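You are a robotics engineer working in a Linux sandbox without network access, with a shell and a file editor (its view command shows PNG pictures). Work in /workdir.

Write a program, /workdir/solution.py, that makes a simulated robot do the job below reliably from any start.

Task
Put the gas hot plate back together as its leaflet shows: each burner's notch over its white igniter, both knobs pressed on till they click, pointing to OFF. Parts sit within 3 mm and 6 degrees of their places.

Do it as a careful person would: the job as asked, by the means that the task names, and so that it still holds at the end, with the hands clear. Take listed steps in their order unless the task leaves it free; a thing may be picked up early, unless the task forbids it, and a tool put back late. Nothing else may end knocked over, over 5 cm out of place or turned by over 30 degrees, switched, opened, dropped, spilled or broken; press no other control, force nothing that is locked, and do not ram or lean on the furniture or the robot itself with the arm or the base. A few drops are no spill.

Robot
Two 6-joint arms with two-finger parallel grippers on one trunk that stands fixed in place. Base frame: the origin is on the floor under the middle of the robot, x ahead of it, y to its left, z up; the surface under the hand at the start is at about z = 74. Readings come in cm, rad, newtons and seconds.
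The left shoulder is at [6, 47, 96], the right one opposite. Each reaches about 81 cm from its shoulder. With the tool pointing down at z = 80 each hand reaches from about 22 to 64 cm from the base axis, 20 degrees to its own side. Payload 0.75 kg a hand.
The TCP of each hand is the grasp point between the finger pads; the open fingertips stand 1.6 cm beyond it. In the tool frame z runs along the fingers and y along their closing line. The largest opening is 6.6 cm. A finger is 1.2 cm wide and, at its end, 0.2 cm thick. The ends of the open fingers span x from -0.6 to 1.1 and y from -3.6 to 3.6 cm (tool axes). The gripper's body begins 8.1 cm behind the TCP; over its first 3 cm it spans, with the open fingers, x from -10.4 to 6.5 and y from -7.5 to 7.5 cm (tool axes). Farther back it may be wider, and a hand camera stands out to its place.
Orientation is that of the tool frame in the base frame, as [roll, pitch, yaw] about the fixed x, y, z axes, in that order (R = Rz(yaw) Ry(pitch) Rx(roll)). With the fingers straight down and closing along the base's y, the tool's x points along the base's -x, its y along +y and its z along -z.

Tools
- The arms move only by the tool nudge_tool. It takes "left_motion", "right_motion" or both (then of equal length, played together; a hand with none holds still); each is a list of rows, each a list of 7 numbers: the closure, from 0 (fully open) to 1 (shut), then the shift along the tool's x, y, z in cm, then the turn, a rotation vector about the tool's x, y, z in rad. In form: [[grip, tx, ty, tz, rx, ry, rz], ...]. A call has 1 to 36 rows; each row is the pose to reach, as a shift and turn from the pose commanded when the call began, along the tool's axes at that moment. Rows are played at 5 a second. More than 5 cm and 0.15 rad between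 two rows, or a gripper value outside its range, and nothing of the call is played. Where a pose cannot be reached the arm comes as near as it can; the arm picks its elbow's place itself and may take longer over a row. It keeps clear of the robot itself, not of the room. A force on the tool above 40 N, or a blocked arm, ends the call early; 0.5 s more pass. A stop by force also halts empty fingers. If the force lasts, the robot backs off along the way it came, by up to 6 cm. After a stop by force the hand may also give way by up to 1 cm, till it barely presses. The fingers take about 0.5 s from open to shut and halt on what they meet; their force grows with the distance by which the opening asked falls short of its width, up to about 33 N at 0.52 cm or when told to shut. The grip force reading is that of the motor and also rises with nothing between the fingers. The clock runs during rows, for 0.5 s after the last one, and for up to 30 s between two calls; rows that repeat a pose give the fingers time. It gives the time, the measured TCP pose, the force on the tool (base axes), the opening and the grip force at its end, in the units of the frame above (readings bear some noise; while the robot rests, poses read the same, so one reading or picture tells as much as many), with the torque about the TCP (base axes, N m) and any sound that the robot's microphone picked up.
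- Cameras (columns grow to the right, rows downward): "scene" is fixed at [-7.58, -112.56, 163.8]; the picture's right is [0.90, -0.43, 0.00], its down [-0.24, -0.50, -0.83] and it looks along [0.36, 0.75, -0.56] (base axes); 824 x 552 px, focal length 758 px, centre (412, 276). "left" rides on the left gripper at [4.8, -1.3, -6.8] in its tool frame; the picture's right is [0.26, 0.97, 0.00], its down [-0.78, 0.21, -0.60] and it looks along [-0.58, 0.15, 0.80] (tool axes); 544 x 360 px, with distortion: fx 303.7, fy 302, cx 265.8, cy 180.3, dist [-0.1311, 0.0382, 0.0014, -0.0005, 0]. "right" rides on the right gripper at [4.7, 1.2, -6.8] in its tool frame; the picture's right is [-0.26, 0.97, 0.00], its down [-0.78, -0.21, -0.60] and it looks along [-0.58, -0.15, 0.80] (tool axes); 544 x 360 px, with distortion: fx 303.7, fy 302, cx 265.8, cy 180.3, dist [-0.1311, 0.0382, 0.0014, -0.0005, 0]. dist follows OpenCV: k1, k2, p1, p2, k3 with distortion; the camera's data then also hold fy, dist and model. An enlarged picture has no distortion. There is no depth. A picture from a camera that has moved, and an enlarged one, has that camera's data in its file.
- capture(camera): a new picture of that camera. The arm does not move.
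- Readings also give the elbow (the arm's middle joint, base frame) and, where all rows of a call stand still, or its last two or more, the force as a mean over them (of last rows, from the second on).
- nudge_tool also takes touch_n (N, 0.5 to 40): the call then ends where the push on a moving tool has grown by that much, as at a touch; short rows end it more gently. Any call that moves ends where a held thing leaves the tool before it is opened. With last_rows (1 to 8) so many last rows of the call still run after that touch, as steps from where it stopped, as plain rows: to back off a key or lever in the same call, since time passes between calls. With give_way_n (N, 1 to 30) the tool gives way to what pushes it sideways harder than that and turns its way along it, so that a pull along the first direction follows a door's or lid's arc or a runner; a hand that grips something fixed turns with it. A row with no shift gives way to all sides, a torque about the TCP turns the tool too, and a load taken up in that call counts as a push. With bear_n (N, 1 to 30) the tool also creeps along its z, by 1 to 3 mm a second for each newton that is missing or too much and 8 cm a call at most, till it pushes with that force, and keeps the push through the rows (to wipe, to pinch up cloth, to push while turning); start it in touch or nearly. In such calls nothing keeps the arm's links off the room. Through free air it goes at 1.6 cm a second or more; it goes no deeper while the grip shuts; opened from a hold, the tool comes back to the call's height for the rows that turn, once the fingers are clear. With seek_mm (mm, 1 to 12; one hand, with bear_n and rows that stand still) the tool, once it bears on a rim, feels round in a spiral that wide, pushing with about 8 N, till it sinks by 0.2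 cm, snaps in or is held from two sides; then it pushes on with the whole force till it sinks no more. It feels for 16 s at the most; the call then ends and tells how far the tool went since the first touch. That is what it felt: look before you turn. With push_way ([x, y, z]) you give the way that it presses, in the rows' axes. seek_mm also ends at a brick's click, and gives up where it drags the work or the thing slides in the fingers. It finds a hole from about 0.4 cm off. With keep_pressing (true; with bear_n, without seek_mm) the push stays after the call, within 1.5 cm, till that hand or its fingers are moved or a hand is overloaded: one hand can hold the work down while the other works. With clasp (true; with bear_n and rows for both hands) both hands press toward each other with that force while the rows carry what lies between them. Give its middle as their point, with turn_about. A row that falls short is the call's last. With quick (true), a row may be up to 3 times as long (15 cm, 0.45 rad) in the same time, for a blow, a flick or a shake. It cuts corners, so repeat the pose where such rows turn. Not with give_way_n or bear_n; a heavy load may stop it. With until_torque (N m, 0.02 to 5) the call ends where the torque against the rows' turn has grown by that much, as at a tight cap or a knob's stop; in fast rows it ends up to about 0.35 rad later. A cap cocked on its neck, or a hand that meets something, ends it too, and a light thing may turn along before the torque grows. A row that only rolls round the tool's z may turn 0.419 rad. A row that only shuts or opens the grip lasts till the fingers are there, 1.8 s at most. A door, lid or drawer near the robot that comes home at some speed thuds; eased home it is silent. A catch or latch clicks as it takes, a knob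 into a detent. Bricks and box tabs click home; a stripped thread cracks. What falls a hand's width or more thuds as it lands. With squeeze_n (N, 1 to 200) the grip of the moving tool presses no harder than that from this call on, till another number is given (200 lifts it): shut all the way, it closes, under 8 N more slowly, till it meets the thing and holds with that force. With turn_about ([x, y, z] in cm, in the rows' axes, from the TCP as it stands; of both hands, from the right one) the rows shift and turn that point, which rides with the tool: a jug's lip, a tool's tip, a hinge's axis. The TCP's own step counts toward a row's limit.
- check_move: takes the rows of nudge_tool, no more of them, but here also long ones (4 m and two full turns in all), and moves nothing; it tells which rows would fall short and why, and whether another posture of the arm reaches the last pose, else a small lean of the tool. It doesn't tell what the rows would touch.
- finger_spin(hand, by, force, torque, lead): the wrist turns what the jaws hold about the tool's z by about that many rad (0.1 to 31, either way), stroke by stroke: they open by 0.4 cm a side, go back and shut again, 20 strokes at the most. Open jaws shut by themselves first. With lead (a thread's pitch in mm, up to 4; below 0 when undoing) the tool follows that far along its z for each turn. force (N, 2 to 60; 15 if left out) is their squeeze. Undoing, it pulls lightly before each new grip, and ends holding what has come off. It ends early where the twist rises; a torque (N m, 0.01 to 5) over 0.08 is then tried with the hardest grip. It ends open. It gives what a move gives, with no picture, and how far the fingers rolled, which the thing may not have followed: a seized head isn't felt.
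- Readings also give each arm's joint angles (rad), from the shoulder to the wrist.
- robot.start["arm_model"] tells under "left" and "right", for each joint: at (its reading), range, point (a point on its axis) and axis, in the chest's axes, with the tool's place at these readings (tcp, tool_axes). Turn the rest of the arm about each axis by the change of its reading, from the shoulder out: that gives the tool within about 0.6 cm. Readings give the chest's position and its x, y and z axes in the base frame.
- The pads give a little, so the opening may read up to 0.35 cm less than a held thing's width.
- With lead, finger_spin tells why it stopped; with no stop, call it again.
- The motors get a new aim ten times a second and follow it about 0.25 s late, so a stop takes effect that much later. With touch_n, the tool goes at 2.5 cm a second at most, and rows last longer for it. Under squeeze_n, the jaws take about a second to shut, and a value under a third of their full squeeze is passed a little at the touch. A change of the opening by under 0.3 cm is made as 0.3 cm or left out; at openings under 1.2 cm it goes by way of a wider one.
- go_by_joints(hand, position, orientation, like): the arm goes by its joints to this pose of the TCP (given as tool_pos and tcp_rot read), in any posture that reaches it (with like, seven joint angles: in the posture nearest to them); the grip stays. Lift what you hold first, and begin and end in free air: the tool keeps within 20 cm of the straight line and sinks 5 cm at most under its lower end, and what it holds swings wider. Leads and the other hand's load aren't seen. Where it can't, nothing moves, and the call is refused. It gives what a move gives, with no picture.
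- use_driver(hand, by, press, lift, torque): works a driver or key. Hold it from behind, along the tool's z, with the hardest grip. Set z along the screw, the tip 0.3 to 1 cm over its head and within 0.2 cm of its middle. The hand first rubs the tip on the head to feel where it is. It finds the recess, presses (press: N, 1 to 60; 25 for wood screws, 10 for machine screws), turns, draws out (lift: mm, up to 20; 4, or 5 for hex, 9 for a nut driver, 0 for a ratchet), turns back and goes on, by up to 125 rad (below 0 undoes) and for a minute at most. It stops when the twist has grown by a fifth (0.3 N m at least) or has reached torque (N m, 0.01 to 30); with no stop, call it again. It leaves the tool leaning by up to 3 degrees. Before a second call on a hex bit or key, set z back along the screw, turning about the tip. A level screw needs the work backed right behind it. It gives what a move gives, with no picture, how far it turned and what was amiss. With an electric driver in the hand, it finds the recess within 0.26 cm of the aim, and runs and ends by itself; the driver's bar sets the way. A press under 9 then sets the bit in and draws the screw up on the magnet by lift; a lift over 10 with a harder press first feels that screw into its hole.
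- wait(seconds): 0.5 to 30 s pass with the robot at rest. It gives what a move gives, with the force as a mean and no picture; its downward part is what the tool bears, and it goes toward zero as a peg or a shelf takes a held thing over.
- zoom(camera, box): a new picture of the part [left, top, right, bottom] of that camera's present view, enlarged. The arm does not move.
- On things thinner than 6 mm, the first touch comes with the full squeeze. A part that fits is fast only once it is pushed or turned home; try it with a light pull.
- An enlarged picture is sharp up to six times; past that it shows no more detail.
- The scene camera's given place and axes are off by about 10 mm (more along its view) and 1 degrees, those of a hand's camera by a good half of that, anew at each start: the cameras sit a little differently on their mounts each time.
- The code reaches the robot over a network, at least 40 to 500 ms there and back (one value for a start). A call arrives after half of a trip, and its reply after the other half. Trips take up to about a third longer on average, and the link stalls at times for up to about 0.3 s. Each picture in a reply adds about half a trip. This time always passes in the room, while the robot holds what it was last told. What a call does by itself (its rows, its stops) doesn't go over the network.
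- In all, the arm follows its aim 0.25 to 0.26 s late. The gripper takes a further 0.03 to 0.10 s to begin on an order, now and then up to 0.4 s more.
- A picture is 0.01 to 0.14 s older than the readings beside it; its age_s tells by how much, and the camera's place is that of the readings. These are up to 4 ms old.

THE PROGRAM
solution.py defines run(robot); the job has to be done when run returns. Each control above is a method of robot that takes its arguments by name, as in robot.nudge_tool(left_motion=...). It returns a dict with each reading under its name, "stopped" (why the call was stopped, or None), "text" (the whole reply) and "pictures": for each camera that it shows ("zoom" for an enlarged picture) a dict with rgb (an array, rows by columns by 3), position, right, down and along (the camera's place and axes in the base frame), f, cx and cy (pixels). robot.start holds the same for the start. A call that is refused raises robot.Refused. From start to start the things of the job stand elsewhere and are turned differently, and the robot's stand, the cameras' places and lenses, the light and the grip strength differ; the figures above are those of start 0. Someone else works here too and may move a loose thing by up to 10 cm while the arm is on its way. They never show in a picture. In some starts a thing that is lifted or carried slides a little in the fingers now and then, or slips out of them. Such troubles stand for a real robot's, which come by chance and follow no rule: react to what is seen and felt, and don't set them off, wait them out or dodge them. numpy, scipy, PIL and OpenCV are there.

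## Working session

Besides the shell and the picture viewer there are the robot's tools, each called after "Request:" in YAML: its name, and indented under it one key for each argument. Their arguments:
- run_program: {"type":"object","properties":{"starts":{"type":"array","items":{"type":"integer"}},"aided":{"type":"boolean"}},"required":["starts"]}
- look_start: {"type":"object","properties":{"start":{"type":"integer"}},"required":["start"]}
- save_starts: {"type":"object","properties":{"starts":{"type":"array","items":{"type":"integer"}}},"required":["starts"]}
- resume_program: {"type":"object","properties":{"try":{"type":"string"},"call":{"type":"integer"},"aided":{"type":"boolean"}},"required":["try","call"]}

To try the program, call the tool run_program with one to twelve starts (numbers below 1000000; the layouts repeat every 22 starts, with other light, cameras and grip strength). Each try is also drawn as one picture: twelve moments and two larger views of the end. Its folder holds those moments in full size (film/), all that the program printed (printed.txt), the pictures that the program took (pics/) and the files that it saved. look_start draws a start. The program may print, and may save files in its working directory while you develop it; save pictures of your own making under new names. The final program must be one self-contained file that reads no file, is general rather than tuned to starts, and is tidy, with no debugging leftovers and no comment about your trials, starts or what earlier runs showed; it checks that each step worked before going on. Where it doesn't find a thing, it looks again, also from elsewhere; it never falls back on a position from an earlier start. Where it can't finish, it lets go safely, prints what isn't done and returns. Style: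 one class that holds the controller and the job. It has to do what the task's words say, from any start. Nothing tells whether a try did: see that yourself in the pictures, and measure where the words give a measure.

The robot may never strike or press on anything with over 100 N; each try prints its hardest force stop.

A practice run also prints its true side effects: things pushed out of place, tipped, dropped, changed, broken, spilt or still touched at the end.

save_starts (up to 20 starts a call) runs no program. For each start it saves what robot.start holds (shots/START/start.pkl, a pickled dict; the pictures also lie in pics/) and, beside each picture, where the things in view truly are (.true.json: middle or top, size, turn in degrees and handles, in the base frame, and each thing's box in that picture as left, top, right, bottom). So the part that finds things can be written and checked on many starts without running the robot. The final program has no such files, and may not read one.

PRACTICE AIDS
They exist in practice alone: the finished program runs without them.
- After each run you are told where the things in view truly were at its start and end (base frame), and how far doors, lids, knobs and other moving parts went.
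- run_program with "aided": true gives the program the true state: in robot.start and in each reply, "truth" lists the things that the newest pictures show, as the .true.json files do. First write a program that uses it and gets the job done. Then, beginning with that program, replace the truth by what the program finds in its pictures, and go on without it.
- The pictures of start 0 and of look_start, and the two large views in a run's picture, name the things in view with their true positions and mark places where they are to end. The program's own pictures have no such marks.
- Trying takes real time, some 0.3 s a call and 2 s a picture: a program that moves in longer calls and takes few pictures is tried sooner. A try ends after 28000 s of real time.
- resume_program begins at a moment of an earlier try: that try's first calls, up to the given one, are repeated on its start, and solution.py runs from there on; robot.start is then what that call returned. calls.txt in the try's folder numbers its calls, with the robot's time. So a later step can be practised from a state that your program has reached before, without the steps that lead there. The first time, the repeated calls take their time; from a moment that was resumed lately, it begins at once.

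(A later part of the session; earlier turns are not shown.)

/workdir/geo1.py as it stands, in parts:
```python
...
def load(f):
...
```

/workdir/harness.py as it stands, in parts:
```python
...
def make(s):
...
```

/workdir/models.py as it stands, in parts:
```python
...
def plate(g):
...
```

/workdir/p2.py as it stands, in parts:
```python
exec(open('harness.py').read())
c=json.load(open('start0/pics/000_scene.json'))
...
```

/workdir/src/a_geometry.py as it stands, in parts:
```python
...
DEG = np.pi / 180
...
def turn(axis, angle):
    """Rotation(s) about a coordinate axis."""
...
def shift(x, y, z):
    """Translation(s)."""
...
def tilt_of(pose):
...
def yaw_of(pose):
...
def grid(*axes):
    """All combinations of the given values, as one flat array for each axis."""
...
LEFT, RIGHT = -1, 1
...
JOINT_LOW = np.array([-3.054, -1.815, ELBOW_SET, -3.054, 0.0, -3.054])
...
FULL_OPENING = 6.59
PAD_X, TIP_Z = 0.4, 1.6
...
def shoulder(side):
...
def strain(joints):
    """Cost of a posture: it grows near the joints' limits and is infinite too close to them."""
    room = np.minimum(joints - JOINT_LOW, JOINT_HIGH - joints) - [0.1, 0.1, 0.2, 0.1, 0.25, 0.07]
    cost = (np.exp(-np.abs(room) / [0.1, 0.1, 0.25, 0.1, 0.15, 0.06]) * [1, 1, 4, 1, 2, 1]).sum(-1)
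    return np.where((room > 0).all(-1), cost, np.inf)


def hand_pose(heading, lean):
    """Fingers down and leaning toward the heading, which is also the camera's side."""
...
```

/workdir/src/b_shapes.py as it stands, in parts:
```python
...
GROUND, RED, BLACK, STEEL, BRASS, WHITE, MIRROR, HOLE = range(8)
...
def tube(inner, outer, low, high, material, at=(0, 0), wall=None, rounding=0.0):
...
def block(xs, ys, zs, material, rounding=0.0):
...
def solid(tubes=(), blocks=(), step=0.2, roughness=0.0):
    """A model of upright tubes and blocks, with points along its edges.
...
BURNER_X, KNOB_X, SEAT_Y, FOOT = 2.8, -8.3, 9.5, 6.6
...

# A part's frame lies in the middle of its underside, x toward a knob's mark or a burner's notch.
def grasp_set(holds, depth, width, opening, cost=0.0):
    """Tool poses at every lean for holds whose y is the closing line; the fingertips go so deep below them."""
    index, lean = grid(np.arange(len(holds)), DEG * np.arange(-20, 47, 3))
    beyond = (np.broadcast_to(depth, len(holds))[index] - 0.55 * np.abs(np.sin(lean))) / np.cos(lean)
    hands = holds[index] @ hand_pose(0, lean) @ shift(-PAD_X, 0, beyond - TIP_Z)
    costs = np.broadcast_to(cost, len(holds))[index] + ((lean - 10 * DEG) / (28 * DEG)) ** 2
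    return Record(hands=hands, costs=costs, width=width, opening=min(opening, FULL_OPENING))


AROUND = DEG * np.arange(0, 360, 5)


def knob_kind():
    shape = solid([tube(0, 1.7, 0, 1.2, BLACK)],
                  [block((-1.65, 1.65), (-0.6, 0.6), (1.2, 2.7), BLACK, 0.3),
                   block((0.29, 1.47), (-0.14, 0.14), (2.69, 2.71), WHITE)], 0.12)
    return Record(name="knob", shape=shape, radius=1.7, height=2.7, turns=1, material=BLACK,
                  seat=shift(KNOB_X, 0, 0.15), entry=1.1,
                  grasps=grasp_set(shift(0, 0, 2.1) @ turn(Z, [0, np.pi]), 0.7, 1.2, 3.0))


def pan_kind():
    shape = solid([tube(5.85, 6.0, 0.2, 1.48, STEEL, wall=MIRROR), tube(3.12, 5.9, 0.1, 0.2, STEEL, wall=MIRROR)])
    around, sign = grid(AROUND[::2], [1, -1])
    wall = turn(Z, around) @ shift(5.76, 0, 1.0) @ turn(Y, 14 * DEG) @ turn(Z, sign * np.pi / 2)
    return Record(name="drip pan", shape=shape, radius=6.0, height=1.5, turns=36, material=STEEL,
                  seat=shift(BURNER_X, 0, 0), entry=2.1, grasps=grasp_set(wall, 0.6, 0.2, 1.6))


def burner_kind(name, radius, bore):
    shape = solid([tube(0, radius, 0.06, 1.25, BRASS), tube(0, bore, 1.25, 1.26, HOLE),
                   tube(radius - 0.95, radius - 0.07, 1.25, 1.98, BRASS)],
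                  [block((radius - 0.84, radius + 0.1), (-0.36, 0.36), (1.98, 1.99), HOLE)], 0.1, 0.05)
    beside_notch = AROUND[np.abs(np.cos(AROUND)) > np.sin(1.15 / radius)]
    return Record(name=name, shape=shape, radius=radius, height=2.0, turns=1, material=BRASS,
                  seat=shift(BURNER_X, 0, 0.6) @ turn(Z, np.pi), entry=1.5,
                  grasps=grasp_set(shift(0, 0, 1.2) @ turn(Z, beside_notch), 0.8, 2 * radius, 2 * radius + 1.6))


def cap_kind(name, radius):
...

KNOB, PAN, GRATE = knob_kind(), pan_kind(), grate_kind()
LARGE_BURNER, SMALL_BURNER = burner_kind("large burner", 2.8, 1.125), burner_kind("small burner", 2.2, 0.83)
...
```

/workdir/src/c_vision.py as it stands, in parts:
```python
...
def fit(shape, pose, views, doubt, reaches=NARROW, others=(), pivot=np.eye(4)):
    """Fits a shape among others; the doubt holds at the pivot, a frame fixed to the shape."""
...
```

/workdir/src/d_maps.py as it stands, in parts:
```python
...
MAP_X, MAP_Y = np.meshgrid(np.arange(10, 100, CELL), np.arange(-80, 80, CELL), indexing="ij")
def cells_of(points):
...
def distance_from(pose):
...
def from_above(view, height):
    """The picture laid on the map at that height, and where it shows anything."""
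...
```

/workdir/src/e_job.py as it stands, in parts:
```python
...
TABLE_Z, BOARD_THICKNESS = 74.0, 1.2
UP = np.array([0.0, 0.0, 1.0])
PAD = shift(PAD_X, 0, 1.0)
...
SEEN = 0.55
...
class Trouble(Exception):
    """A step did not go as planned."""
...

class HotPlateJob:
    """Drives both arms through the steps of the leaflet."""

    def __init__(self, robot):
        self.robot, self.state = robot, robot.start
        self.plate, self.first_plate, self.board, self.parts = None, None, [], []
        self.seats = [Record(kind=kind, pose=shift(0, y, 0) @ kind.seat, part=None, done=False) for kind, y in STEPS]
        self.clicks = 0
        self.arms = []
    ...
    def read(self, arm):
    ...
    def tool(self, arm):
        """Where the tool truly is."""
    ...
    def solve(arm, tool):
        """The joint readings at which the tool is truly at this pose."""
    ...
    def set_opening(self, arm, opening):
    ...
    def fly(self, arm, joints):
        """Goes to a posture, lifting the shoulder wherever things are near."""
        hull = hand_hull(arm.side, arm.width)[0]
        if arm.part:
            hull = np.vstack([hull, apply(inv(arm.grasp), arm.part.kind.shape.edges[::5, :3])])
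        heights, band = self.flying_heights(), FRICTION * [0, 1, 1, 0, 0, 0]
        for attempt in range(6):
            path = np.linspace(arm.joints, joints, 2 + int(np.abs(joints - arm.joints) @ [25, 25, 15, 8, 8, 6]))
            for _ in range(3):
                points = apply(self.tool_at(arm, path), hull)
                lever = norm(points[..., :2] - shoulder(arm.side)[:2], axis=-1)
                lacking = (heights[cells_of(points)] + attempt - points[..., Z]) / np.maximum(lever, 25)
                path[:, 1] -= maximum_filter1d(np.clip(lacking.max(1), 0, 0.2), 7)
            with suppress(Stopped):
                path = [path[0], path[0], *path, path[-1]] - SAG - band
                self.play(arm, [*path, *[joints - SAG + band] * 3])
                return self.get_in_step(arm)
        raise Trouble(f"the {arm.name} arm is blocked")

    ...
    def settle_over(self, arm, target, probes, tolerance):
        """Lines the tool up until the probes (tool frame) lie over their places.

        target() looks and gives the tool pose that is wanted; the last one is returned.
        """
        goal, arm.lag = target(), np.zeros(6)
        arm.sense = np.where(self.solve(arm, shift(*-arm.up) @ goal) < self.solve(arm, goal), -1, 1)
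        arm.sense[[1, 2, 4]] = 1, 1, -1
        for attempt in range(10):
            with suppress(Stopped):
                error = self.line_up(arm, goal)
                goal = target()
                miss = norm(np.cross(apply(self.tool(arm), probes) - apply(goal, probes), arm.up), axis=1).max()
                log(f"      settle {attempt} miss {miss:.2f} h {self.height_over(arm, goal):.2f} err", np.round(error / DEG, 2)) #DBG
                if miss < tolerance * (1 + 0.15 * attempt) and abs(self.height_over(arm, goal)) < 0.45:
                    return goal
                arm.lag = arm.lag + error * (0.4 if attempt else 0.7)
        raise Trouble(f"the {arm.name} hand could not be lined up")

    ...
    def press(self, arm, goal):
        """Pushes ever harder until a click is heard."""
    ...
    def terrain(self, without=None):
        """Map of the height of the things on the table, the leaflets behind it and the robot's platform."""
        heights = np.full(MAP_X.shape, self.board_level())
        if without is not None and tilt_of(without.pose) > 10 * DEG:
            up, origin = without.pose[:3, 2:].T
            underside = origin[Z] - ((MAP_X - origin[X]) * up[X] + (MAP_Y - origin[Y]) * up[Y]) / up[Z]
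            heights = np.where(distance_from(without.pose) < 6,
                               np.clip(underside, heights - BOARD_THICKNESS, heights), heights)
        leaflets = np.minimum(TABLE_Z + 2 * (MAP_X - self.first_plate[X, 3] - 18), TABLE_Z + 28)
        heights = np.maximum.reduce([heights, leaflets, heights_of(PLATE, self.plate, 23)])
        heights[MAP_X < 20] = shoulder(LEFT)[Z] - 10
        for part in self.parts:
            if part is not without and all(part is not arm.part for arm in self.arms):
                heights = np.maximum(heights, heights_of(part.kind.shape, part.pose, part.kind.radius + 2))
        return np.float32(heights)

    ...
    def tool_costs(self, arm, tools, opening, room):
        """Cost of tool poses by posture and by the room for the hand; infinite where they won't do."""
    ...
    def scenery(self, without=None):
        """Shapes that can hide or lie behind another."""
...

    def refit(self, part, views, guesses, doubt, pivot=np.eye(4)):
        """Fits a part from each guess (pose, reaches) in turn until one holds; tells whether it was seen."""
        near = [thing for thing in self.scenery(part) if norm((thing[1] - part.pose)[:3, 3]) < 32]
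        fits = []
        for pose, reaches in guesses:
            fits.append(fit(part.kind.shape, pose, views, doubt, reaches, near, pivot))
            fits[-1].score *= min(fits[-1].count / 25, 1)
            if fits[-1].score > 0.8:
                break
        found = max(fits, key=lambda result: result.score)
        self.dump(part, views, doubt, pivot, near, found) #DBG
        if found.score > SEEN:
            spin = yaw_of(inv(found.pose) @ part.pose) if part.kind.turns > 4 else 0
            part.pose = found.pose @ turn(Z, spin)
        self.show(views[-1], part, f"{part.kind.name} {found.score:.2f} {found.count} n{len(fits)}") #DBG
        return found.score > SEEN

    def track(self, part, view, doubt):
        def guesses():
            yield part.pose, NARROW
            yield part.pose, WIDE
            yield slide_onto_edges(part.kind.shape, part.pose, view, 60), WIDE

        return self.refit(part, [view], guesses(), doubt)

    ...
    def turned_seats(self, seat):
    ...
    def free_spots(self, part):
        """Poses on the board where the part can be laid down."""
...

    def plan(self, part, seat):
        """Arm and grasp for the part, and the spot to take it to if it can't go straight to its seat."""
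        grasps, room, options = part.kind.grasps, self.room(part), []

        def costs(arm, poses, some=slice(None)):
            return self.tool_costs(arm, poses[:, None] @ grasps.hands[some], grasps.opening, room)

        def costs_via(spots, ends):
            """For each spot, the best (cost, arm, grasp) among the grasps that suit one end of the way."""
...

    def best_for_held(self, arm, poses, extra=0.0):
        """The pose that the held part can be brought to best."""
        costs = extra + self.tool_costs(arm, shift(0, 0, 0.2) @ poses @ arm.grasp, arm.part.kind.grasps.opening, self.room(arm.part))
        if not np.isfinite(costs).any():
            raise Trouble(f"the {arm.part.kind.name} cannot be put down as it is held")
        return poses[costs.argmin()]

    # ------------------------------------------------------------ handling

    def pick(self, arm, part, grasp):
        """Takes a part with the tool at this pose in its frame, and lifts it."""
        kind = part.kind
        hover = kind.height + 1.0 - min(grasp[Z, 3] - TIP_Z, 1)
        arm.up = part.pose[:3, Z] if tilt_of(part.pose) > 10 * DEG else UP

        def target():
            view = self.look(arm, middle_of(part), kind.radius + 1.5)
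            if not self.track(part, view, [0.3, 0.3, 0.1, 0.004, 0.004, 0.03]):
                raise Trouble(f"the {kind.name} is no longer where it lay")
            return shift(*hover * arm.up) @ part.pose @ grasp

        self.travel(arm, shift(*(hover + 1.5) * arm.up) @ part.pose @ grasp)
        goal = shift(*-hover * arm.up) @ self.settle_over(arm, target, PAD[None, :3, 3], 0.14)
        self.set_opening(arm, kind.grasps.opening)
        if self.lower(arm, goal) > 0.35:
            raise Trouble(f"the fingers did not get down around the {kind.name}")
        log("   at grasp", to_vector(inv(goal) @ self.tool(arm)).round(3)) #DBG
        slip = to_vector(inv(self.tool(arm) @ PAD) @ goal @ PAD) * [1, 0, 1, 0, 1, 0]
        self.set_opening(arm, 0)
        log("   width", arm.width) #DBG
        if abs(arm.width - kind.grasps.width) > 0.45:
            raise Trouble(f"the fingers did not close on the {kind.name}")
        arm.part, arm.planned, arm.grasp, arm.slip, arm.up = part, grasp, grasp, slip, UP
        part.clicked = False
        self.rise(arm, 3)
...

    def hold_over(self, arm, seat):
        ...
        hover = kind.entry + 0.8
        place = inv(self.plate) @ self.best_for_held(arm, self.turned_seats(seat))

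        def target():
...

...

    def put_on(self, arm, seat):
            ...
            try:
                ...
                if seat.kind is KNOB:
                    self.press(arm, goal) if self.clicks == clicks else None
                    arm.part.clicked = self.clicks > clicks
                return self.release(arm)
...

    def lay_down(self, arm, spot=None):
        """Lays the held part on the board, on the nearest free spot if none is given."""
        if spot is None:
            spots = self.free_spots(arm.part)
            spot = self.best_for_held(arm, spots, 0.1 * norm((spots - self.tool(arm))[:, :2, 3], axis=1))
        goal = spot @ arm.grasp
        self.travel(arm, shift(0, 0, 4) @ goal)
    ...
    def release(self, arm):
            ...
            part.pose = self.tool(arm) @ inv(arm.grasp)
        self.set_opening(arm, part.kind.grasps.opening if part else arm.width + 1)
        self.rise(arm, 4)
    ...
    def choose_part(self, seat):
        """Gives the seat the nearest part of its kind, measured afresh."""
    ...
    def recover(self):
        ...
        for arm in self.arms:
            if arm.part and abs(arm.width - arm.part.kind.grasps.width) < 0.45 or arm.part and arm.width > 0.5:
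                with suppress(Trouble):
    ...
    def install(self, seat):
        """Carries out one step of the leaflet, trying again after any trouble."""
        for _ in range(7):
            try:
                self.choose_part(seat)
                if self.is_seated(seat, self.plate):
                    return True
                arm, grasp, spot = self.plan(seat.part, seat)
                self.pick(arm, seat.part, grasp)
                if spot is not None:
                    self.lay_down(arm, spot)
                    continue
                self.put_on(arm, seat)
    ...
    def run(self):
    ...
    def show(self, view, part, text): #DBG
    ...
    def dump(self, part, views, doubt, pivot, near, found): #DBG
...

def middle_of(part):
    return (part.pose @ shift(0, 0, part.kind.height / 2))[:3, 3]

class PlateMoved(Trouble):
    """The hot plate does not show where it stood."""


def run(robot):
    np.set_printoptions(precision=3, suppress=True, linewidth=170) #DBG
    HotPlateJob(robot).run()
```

View /workdir/v/a.png

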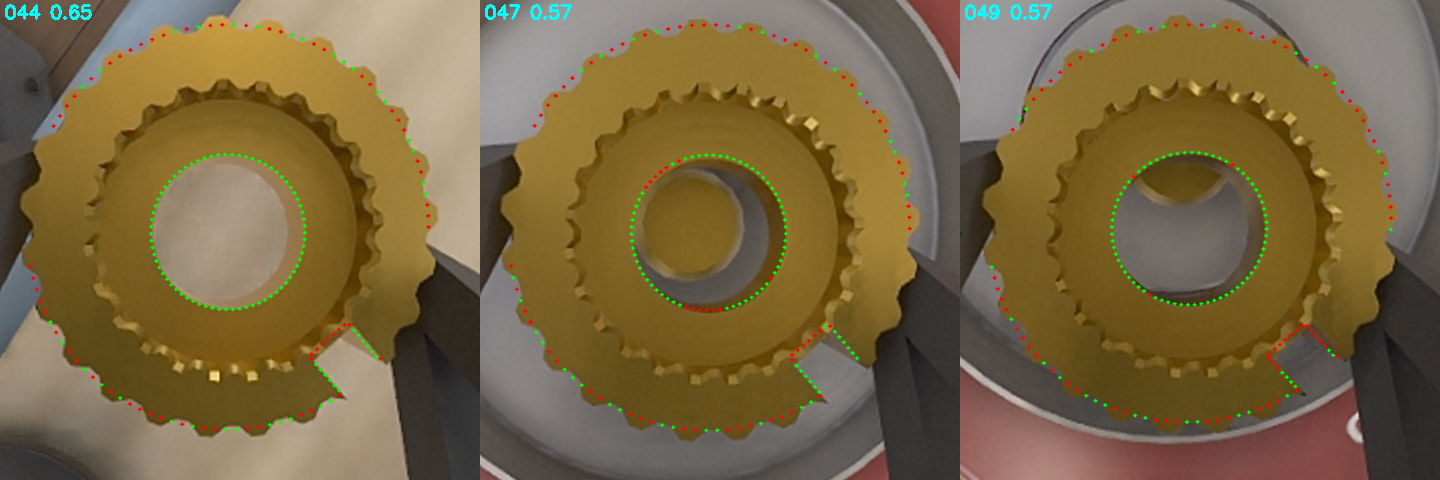

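```bash
cd /workdir && python - <<'EOF'
import re
p='src/b_shapes.py'; s=open(p).read()
a=s.index("# A part's frame lies"); b=s.index("KNOB, PAN, GRATE =")
s=s[:a]+'''# A part's frame lies in the middle of its underside, x toward a knob's mark or a burner's notch.
def grip(holds, depth, width, opening, cost=0.0):
    """Tool poses at every lean for holds whose y is the closing line; the fingertips go so deep below them."""
    index, lean = grid(np.arange(len(holds)), DEG * np.arange(-20, 47, 3))
    beyond = (depth - 0.55 * np.abs(np.sin(lean))) / np.cos(lean)
    hands = holds[index] @ hand_pose(0, lean) @ shift(-PAD_X, 0, beyond - TIP_Z)
    costs = np.broadcast_to(cost, len(holds))[index] + ((lean - 10 * DEG) / (28 * DEG)) ** 2
    return Record(hands=hands, costs=costs, width=width, opening=min(opening, FULL_OPENING))


# Of a kind of part: turns is its symmetry, entry the depth of its seat, tips how far it may go in tipped.
AROUND = DEG * np.arange(0, 360, 5)


def knob_kind():
    shape = solid([tube(0, 1.7, 0, 1.2, BLACK)],
                  [block((-1.65, 1.65), (-0.6, 0.6), (1.2, 2.7), BLACK, 0.3),
                   block((0.29, 1.47), (-0.14, 0.14), (2.69, 2.71), WHITE)], 0.12)
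    by_ridge = grip(shift(0, 0, 2.1) @ turn(Z, [0, np.pi]), 0.7, 1.2, 3.0)
    by_skirt = grip(shift(0, 0, 0.9) @ turn(Z, AROUND[::2]), 0.7, 3.4, 5.0, 2.0)
    return Record(name="knob", shape=shape, radius=1.7, height=2.7, turns=1, material=BLACK,
                  seat=shift(KNOB_X, 0, 0.15), entry=1.1, tips=[0], grips=[by_ridge, by_skirt])


def pan_kind():
    shape = solid([tube(5.85, 6.0, 0.2, 1.48, STEEL, wall=MIRROR), tube(3.12, 5.9, 0.1, 0.2, STEEL, wall=MIRROR)])
    around, sign = grid(AROUND[::2], [1, -1])
    wall = turn(Z, around) @ shift(5.76, 0, 1.0) @ turn(Y, 14 * DEG) @ turn(Z, sign * np.pi / 2)
    return Record(name="drip pan", shape=shape, radius=6.0, height=1.5, turns=36, material=STEEL,
                  seat=shift(BURNER_X, 0, 0), entry=2.1, tips=[0], grips=[grip(wall, 0.6, 0.2, 1.6)])


def burner_kind(name, radius, bore):
    shape = solid([tube(0, radius, 0.06, 1.25, BRASS), tube(0, bore, 1.25, 1.26, HOLE),
                   tube(radius - 0.95, radius - 0.07, 1.25, 1.98, BRASS)],
                  [block((radius - 0.84, radius + 0.1), (-0.36, 0.36), (1.98, 1.99), HOLE)], 0.1, 0.05)
    beside_notch = shift(0, 0, 1.3) @ turn(Z, AROUND[np.abs(np.cos(AROUND)) > np.sin(1.15 / radius)])
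    return Record(name=name, shape=shape, radius=radius, height=2.0, turns=1, material=BRASS,
                  seat=shift(BURNER_X, 0, 0.6) @ turn(Z, np.pi), entry=1.5, tips=[0, 3 * DEG, 6 * DEG],
                  grips=[grip(beside_notch, 0.8, 2 * radius, 2 * radius + 1.6)])


def cap_kind(name, radius):
    shape = solid([tube(0, radius, 0.5, 1.02, BLACK, rounding=0.08), tube(0, radius - 1.2, 0, 0.5, BLACK)], step=0.15)
    return Record(name=name, shape=shape, radius=radius, height=1.2, turns=24, material=BLACK,
                  seat=shift(BURNER_X, 0, 2.0), entry=0.5, tips=[0, 3 * DEG, 6 * DEG],
                  grips=[grip(shift(0, 0, 0.8) @ turn(Z, AROUND[::2]), 0.6, 2 * radius, 2 * radius + 1.6)])


def grate_kind():
    tubes = [tube(0, 0.35, 0, 2.1, BLACK, (i, j), rounding=0.15) for i in (FOOT, -FOOT) for j in (FOOT, -FOOT)]
    blocks = []
    for sign in (1, -1):
        for across, along, zs in (((6.2, 7), (-7, 7), (1.97, 2.97)), ((3.4, 7), (-0.35, 0.35), (2.97, 4.17))):
            across = sign * np.array(across)
            blocks += [block(across, along, zs, BLACK, 0.15), block(along, across, zs, BLACK, 0.15)]
    quarter, along, back = grid(np.arange(4) * np.pi / 2, [-4.6, -3.2, -1.8, 1.8, 3.2, 4.6], [0, np.pi])
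    bars = turn(Z, quarter) @ shift(along, FOOT, 2.6) @ turn(Z, back)
    return Record(name="grate", shape=solid(tubes, blocks, 0.35), radius=9.9, height=4.2, turns=4, material=BLACK,
                  seat=shift(BURNER_X, 0, 0), entry=0.45, tips=[0], grips=[grip(bars, 0.85, 0.8, 2.4, along ** 2 / 6)])


'''+s[b:]
open(p,'w').write(s)

p='src/a_geometry.py'; s=open(p).read()
s=s.replace("[0.1, 0.1, 0.2, 0.1, 0.25, 0.07]","[0.1, 0.06, 0.35, 0.1, 0.25, 0.07]").replace("* [1, 1, 4, 1, 2, 1]).sum","* [1, 2, 5, 1, 2, 1]).sum").replace("[0.1, 0.1, 0.25, 0.1, 0.15, 0.06]","[0.1, 0.1, 0.22, 0.1, 0.15, 0.06]")
open(p,'w').write(s)

p='src/e_job.py'; s=open(p).read()
def rep(a,b,n=1):
    global s
    assert s.count(a)>=1,a
    s=s.replace(a,b)
def between(a,b,new):
    global s
    i=s.index(a); j=s.index(b,i); s=s[:i]+new+s[j:]
between("class PlateMoved","def run(robot)","")
between("def middle_of","def run(robot)","")
rep('''class HotPlateJob:''','''class PlateMoved(Trouble):
    """The hot plate does not show where it stood."""


def middle_of(part):
    return (part.pose @ shift(0, 0, part.kind.height / 2))[:3, 3]


class HotPlateJob:''')
rep("for attempt in range(6):\n            path","for attempt in range(12):\n            path")
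rep("heights[cells_of(points)] + attempt - points","heights[cells_of(points)] + min(attempt, 4) - points")
rep("arm.lag = arm.lag + error * (0.4 if attempt else 0.7)","arm.lag = np.clip(arm.lag + error * (0.4 if attempt else 0.7), -2 * DEG, 2 * DEG)")
rep('''        for attempt in range(10):
            with suppress(Stopped):
                error''','''        for attempt in range(10):
            if self.solve(arm, goal)[2] < JOINT_LOW[2] + 0.3:
                break
            with suppress(Stopped):
                error''')
between("        if without is not None and tilt_of","        leaflets =",'''        if without is not None:
            up, origin = without.pose[:3, 2:].T
            underside = origin[Z] - ((MAP_X - origin[X]) * up[X] + (MAP_Y - origin[Y]) * up[Y]) / max(up[Z], 0.3)
            heights = np.where(distance_from(without.pose) < 6,
                               np.clip(underside, heights - BOARD_THICKNESS, heights), heights)
''')
rep("heights[MAP_X < 20] = shoulder(LEFT)[Z] - 10","heights[MAP_X < 17] = shoulder(LEFT)[Z] - 12")
between("    def refit(","    def track(",'''    def refit(self, part, views, guesses, doubt, pivot=np.eye(4)):
        """Fits a part from each guess (pose, reaches) in turn until one holds; tells whether it was seen.

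        Seen along its axis a part looks much alike at two tilts, so a fit that tips it must be clearly better.
        """
        near = [thing for thing in self.scenery(part) if norm((thing[1] - part.pose)[:3, 3]) < 32]
        fits = []
        for pose, reaches in guesses:
            fits.append(fit(part.kind.shape, pose, views, doubt, reaches, near, pivot))
            fits[-1].score *= min(fits[-1].count / 25, 1)
            fits[-1].merit = fits[-1].score - 0.9 * min(tilt_of(inv(part.pose) @ fits[-1].pose), 0.2)
            if fits[-1].merit > 0.78:
                break
        found = max(fits, key=lambda result: result.merit)
        self.dump(part, views, doubt, pivot, near, found) #DBG
        if found.score > SEEN:
            spin = yaw_of(inv(found.pose) @ part.pose) if part.kind.turns > 4 else 0
            part.pose = found.pose @ turn(Z, spin)
        self.show(views[-1], part, f"{part.kind.name} {found.score:.2f} {found.count} n{len(fits)}") #DBG
        return found.score > SEEN

''')
between("    def plan(","    # ------------------------------------------------------------ handling",'''    def seat_costs(self, arm, seat, hands, opening, room):
        """Tool poses that seat a part held by each of the grasps, level or a little tipped, and their costs."""
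        tips = np.reshape(seat.kind.tips, (-1, 1, 1))
        tools = (shift(0, 0, seat.kind.radius * tips) @ self.turned_seats(seat)[:, None] @ hands
                 @ PAD @ turn(Y, tips) @ inv(PAD))
        costs = self.tool_costs(arm, tools, opening, room) + 12 * tips
        return tools.reshape(-1, len(hands), 4, 4), costs.reshape(-1, len(hands))

    def plan(self, part, seat, regrasp_cost):
        """How to take the part: the arm, the grip and the grasp, and the spot to set it down at first, if any."""
        room = self.room(part)
        ways = [Record(arm=arm, grip=grip,
                       take=grip.costs + self.tool_costs(arm, part.pose @ grip.hands, grip.opening, room),
                       put=self.seat_costs(arm, seat, grip.hands, grip.opening, room)[1].min(0))
                for arm in self.arms for grip in part.kind.grips]
        options = [((way.take + way.put).min(), way, (way.take + way.put).argmin(), None) for way in ways]

        def by_way_of(spots, way, end):
            """Each of some good grasps for one end of the way, with its cost for each spot."""
            for index in np.argsort(end)[:150:len(end) // 400 + 1]:
                if np.isfinite(end[index]):
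                    tools = shift(0, 0, -0.1) @ spots @ way.grip.hands[index]
                    yield index, end[index] + self.tool_costs(way.arm, tools, way.grip.opening, room)

        if min(option[0] for option in options) > regrasp_cost + 2 and len(spots := self.free_spots(part)):
            onward = np.full(len(spots), np.inf)
            for way in ways:
                for _, costs in by_way_of(spots, way, way.put + way.grip.costs):
                    onward = np.minimum(onward, costs)
            onward += regrasp_cost + 0.01 * norm((spots - part.pose)[:, :2, 3], axis=1)
            options += [((costs + onward).min(), way, index, spots[(costs + onward).argmin()])
                        for way in ways for index, costs in by_way_of(spots, way, way.take)]
        cost, way, index, spot = min(options, key=lambda option: option[0])
        log(f"   plan cost {cost:.1f} {way.arm.name} w{way.grip.width} lean {np.arcsin(way.grip.hands[index][2, 0]) / DEG:.0f}", None if spot is None else spot[:2, 3], np.round([o[0] for o in options[:len(ways)]], 1)) #DBG
        if not np.isfinite(cost):
            raise Trouble(f"the {part.kind.name} cannot be brought to its place")
        return way.arm, way.grip, way.grip.hands[index], spot

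    def room_for_held(self, arm):
        """The room with a little allowance, since a part never lies in the fingers quite as planned."""
        return [heights - 0.3 for heights in self.room(arm.part)]

    @staticmethod
    def best_for_held(arm, tools, costs):
        """The held part's pose at the best of these tool poses."""
        if not np.isfinite(costs).any():
            raise Trouble(f"the {arm.part.kind.name} cannot be put down as it is held")
        return tools.reshape(-1, 4, 4)[costs.argmin()] @ inv(arm.grasp)

''')
rep("def pick(self, arm, part, grasp):","def pick(self, arm, part, grip, grasp):")
rep("self.set_opening(arm, kind.grasps.opening)\n        if self.lower","self.set_opening(arm, grip.opening)\n        if self.lower")
rep("abs(arm.width - kind.grasps.width) > 0.45","abs(arm.width - grip.width) > 0.45")
rep("arm.part, arm.planned, arm.grasp, arm.slip, arm.up = part, grasp, grasp, slip, UP","arm.part, arm.grip, arm.planned, arm.grasp, arm.slip, arm.up = part, grip, grasp, grasp, slip, UP")
rep("        place = inv(self.plate) @ self.best_for_held(arm, self.turned_seats(seat))\n","""        choices = self.seat_costs(arm, seat, arm.grasp[None], arm.grip.opening, self.room_for_held(arm))
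        place = inv(self.plate) @ self.best_for_held(arm, *choices)
        log(f"   place tip {tilt_of(place) / DEG:.0f}", self.solve(arm, self.plate @ place @ arm.grasp).round(2)) #DBG
""")
rep("""            spots = self.free_spots(arm.part)
            spot = self.best_for_held(arm, spots, 0.1 * norm((spots - self.tool(arm))[:, :2, 3], axis=1))
""","""            tools = self.free_spots(arm.part) @ arm.grasp
            costs = self.tool_costs(arm, tools, arm.grip.opening, self.room_for_held(arm))
            spot = self.best_for_held(arm, tools, costs + 0.1 * norm((tools - self.tool(arm))[:, :2, 3], axis=1))
""")
rep("part.kind.grasps.opening if part","arm.grip.opening if part")
rep("if arm.part and abs(arm.width - arm.part.kind.grasps.width) < 0.45 or arm.part and arm.width > 0.5:","if arm.part and arm.width > min(arm.grip.width - 0.45, 0.5):")
rep("""                    self.press(arm, goal) if self.clicks == clicks else None
""","""                    if self.clicks == clicks:
                        self.press(arm, goal)
""")
rep("""        for _ in range(7):
            try:
                self.choose_part(seat)""","""        regrasp_cost = 3
        for _ in range(9):
            try:
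                self.choose_part(seat)""")
rep("""                arm, grasp, spot = self.plan(seat.part, seat)
                self.pick(arm, seat.part, grasp)
                if spot is not None:
                    self.lay_down(arm, spot)
""","""                arm, grip, grasp, spot = self.plan(seat.part, seat, regrasp_cost)
                self.pick(arm, seat.part, grip, grasp)
                if spot is not None:
                    self.lay_down(arm, spot)
                    regrasp_cost += 5
""")
open(p,'w').write(s)
EOF
cat > p1.py <<'EOF'
exec(open('harness.py').read())
L=[]
def log(*a): L.append(a)
for s in map(int,sys.argv[1:]):
    job=make(s); out=[]; t=time.time()
    for seat in job.seats:
        free=[p for p in job.parts if p.kind is seat.kind and all(o.part is not p for o in job.seats)]
        if not free: out.append('??'); continue
        seat.part=part=min(free,key=lambda p:norm((p.pose-job.plate@seat.pose)[:3,3]))
        txt=''
        for k in range(3):
            try: arm,g,grasp,spot=job.plan(part,seat,3+5*k)
            except Trouble: txt+='INF'; break
            txt+=f"{L[-1][0].split()[2]}{arm.name[0]}"+('s' if g is not part.kind.grips[0] else '')+f"L{np.arcsin(grasp[2,0])/DEG:.0f}"
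            if spot is None:
                tools,c=job.seat_costs(arm,seat,grasp[None],g.opening,job.room(part)); T=tools[c.argmin(),0]
                txt+=f"t{tilt_of(T@inv(grasp))/DEG:.0f}".replace('t0','')+f"e{job.solve(arm,T)[2]:.2f}"; break
            part.pose=spot; txt+='>'
        out.append(txt); part.pose=job.plate@seat.pose
    print(s,' '.join(out),f'{time.time()-t:.0f}s',flush=True)
EOF
(OMP_NUM_THREADS=1 python p1.py 0 1 2 3 4 5 6 7 8 9 10 > /tmp/a.txt &  OMP_NUM_THREADS=1 python p1.py 11 12 13 14 15 16 17 18 19 20 21 > /tmp/b.txt; wait); cat /tmp/a.txt /tmp/b.txt
```

```text
0 1.8lL28e1.18 0.5rL13e1.41 1.3lL21e1.09 0.7rL10e1.31 4.1lL31t3e0.94 3.7rL40e1.07 3.3lL34e0.97 2.0rL28e1.18 2.3lL25e1.02 1.2rL19e1.28 3s
1 8.0rL4>3.8rL46e0.94 0.9rL10e1.29 8.3lL41e0.68 0.8rL16e1.24 13.8rL22>9.0rL46t3e0.69 5.2rL10>1.6rL31e1.14 8.7rL43t6e0.73 2.4rL31e1.12 INF 1.5rL22e1.20 4s
2 1.0lL4e1.17 3.6rsL22e1.45 1.0lL18e1.41 1.0rL18e1.29 5.1lL22>0.9lL22e1.21 4.4rL31e1.12 1.7lL22e1.21 2.3rL31e1.13 1.1lL19e1.38 1.5rL22e1.22 4s
3 4.5lsL34e1.16 1.0rL22e1.18 1.7lL27e1.06 1.4rL24e1.09 4.0lL40e0.95 3.2rL40e1.03 3.8lL40e1.00 3.4rL37e0.99 3.6lL28e0.98 2.5rL31e1.12 3s
4 4.7rL10>1.0lL19e1.15 3.5rsL22e1.27 1.1lL18e1.20 0.8rL18e1.42 4.3lL31e1.05 5.8rL31>0.9rL19e1.19 2.8lL28t3e1.07 1.8rL22e1.29 1.7lL25e1.18 1.2rL13e1.37 4s
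5 0.8lL4e1.27 0.8rL10e1.27 1.5lL24e1.41 1.3rL21e1.35 1.6lL31e1.29 1.7rL22e1.05 1.8lL25e1.22 2.0rL28e1.18 1.2lL19e1.33 1.4rL19e1.23 3s
6 5.7lL25e0.85 2.4rL10e0.94 3.2lL39e0.96 1.4rL24e1.09 9.2lL7>5.7lL46e0.81 2.9rL37e0.98 6.0lL43t6e0.90 3.4rL37e1.00 6.3lL34e0.79 2.8rL25e0.99 4s
7 4.2rsL28e1.02 11.0lL31>4.1lL43e0.92 0.5rL10e1.39 0.9lL18e1.42 4.7lL19>0.7rL16e1.33 4.0rL40e0.91 2.6rL28e1.34 2.5lL28e1.36 1.0rL7e1.44 1.3lL13e1.22 4s
8 2.9lL13e0.91 0.7rL10e1.55 1.2lL21e1.12 1.4rL24e1.43 4.7lL22t6e0.82 1.1rL22e1.32 3.1lL37e1.09 2.5rL28e1.38 2.4lL28e1.06 1.0rL13e1.38 3s
9 3.6lsL16e1.29 6.5lL31>0.8rL-5e1.43 1.5lL24e1.32 0.9rL18e1.40 5.8lL19>1.7lL31e1.13 1.2rL16e1.18 2.8lL31e1.15 6.9rL46e1.44 1.6lL22e1.20 1.2rL7e1.32 4s
10 1.2lL7e1.21 5.2rL-20e1.11 1.2lL18e1.31 1.3rL21e1.13 5.2lL19>1.5lL28e1.14 2.9rL31e0.90 2.2lL28e1.11 3.2rL37e1.03 1.5lL22e1.18 2.3rL28e1.04 4s
11 1.8lL19e1.02 1.8rL4e1.03 1.4lL24e1.13 0.7rL16e1.35 2.8lL37e1.01 5.5rL22>1.3rL25e1.13 3.2lL37e1.04 2.4rL28e1.20 2.5lL31e1.05 1.7rL19e1.21 3s
12 7.1lsL16>1.4lL25e1.08 0.6rL7e1.31 1.5lL24e1.16 1.7rL24e1.36 3.2lL37e1.04 3.5rL40e1.10 3.8lL28t6e1.01 2.4rL31e1.36 2.4lL31e1.15 1.1rL10e1.39 3s
13 4.8rsL37e1.15 1.8rL7e1.47 3.9lL41e0.91 0.8rL16e1.40 4.5rL40e0.89 5.7rL22>1.0rL22e1.19 4.2rL43e0.98 1.9rL25e1.23 6.4lL46e0.83 1.2rL16e1.30 4s
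14 1.5rL28e1.10 1.3rL13e1.64 4.9lL41e0.85 0.6rL13e1.42 4.2rL40e0.90 3.6rL40e1.09 3.7rL40e1.01 2.8rL28e1.37 8.3lL46e0.74 1.2rL19e1.39 3s
15 3.0lsL22e1.30 1.3rL4e1.19 1.2lL21e1.14 1.3rL21e1.38 6.1lL19>2.4lL34e1.03 1.6rL28e1.15 3.0lL34e1.03 2.1rL28e1.15 2.4lL25e1.09 1.7rL22e1.24 3s
16 4.7lsL31e1.02 1.3rL7e1.28 1.3lL21e1.10 1.3rL21e1.37 4.2lL37e1.00 2.4rL31e1.05 3.1lL37e1.05 2.5rL22e1.01 2.3lL31e1.07 1.3rL19e1.19 3s
17 1.4lL19e1.63 2.9lL28e0.86 0.7lL16e1.38 2.1rL30e1.06 5.5lL22>1.0lL22e1.20 4.4rL40e0.87 2.8lL31e1.33 4.2rL43e1.00 1.4lL10e1.23 3.2rL37e1.00 3s
18 2.6lL22e0.98 0.5rL7e1.41 1.8lL27e1.07 0.9rL18e1.41 3.2lL40e1.00 3.0rL37e1.09 3.7lL40e1.00 2.5rL31e1.33 3.0lL34e1.09 1.1rL16e1.30 3s
19 0.7lL1e1.52 4.0lsL28e1.06 2.0lL27e1.41 1.1rL18e1.14 5.3lL22>0.6lL19e1.35 3.7rL22t6e0.90 1.4lL16e1.29 3.8rL28t6e1.08 1.0lL7e1.43 1.8rL28e1.16 4s
20 3.2rsL25e1.18 2.5rL10e1.54 3.0lL36e0.97 0.9rL16e1.37 4.9rL40e0.88 3.9rL43e1.20 4.2rL43e0.99 2.2rL25e1.31 4.5lL46e0.92 1.1rL13e1.30 3s
21 0.9lL7e1.27 5.2rL10>1.6rL31e1.10 0.6lL13e1.28 1.8rL27e1.06 6.4lL28>1.6lL28e1.13 4.6rL40e0.93 2.2lL28e1.13 3.8rL40e0.98 1.5lL19e1.21 2.9rL34e1.00 4s
```

```bash
cd /workdir && cat >> lib.py <<'EOF'
def load_survey(f):
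    d=Record(**pickle.load(open(f,'rb')))
    d.views=[Record(image=(im:=np.float32(cv2.imdecode(v['png'],1))),lens=v['lens'],pose=v['pose'],mount=v['mount'],width=v['width'],free=np.unpackbits(v['free'])[:im.shape[0]*im.shape[1]].reshape(im.shape[:2]).astype(bool)) for v in d.views]
    return d
EOF
cat > s1.py <<'EOF'
from lib import *
import sys
rows=[]
for f in sys.argv[1:]:
    d=load_survey(f); print(f,len(d.views),[v.pose[:3,3].round() .tolist() for v in d.views])
    best=np.full(MAP_X.shape,np.inf); mos=np.zeros(MAP_X.shape+(3,),np.float32)
    for v in d.views:
        c,seen=from_above(v,d.plate[2,3]-4.6); dist=np.where(seen,distance_from(v.pose),np.inf)
        m=dist<best; mos[m]=c[m]; best=np.minimum(best,dist)
    rows.append(mos[20:290,40:600][::-1,::-1,::-1])
im=np.vstack([np.hstack(rows[i:i+2]) for i in range(0,len(rows),2)])
cv2.imwrite('v/a.png',np.uint8(im))
EOF
python s1.py runs/024_start{0,1,7,18}/survey1.pkl
```

```text
runs/024_start0/survey1.pkl 10 [[45.0, -42.0, 107.0], [43.0, 20.0, 106.0], [45.0, -19.0, 107.0], [31.0, -3.0, 107.0], [56.0, 35.0, 107.0], [57.0, -45.0, 106.0], [56.0, -29.0, 107.0], [32.0, 30.0, 107.0], [59.0, 19.0, 106.0], [58.0, -53.0, 107.0]]
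runs/024_start1/survey1.pkl 8 [[50.0, -49.0, 107.0], [50.0, 21.0, 107.0], [51.0, -23.0, 107.0], [59.0, 31.0, 107.0], [59.0, -41.0, 107.0], [42.0, -5.0, 106.0], [57.0, 14.0, 104.0], [65.0, -56.0, 106.0]]
runs/024_start7/survey1.pkl 10 [[44.0, -39.0, 107.0], [41.0, 23.0, 106.0], [44.0, -15.0, 106.0], [33.0, 4.0, 106.0], [61.0, 39.0, 107.0], [57.0, -41.0, 107.0], [57.0, -25.0, 107.0], [31.0, 34.0, 107.0], [60.0, -42.0, 107.0], [36.0, -5.0, 107.0]]
runs/024_start18/survey1.pkl 10 [[45.0, -45.0, 107.0], [45.0, 22.0, 107.0], [43.0, -16.0, 106.0], [36.0, -2.0, 107.0], [57.0, -47.0, 106.0], [57.0, 31.0, 107.0], [56.0, -31.0, 107.0], [32.0, 27.0, 107.0], [58.0, -55.0, 107.0], [42.0, -4.0, 106.0]]
```

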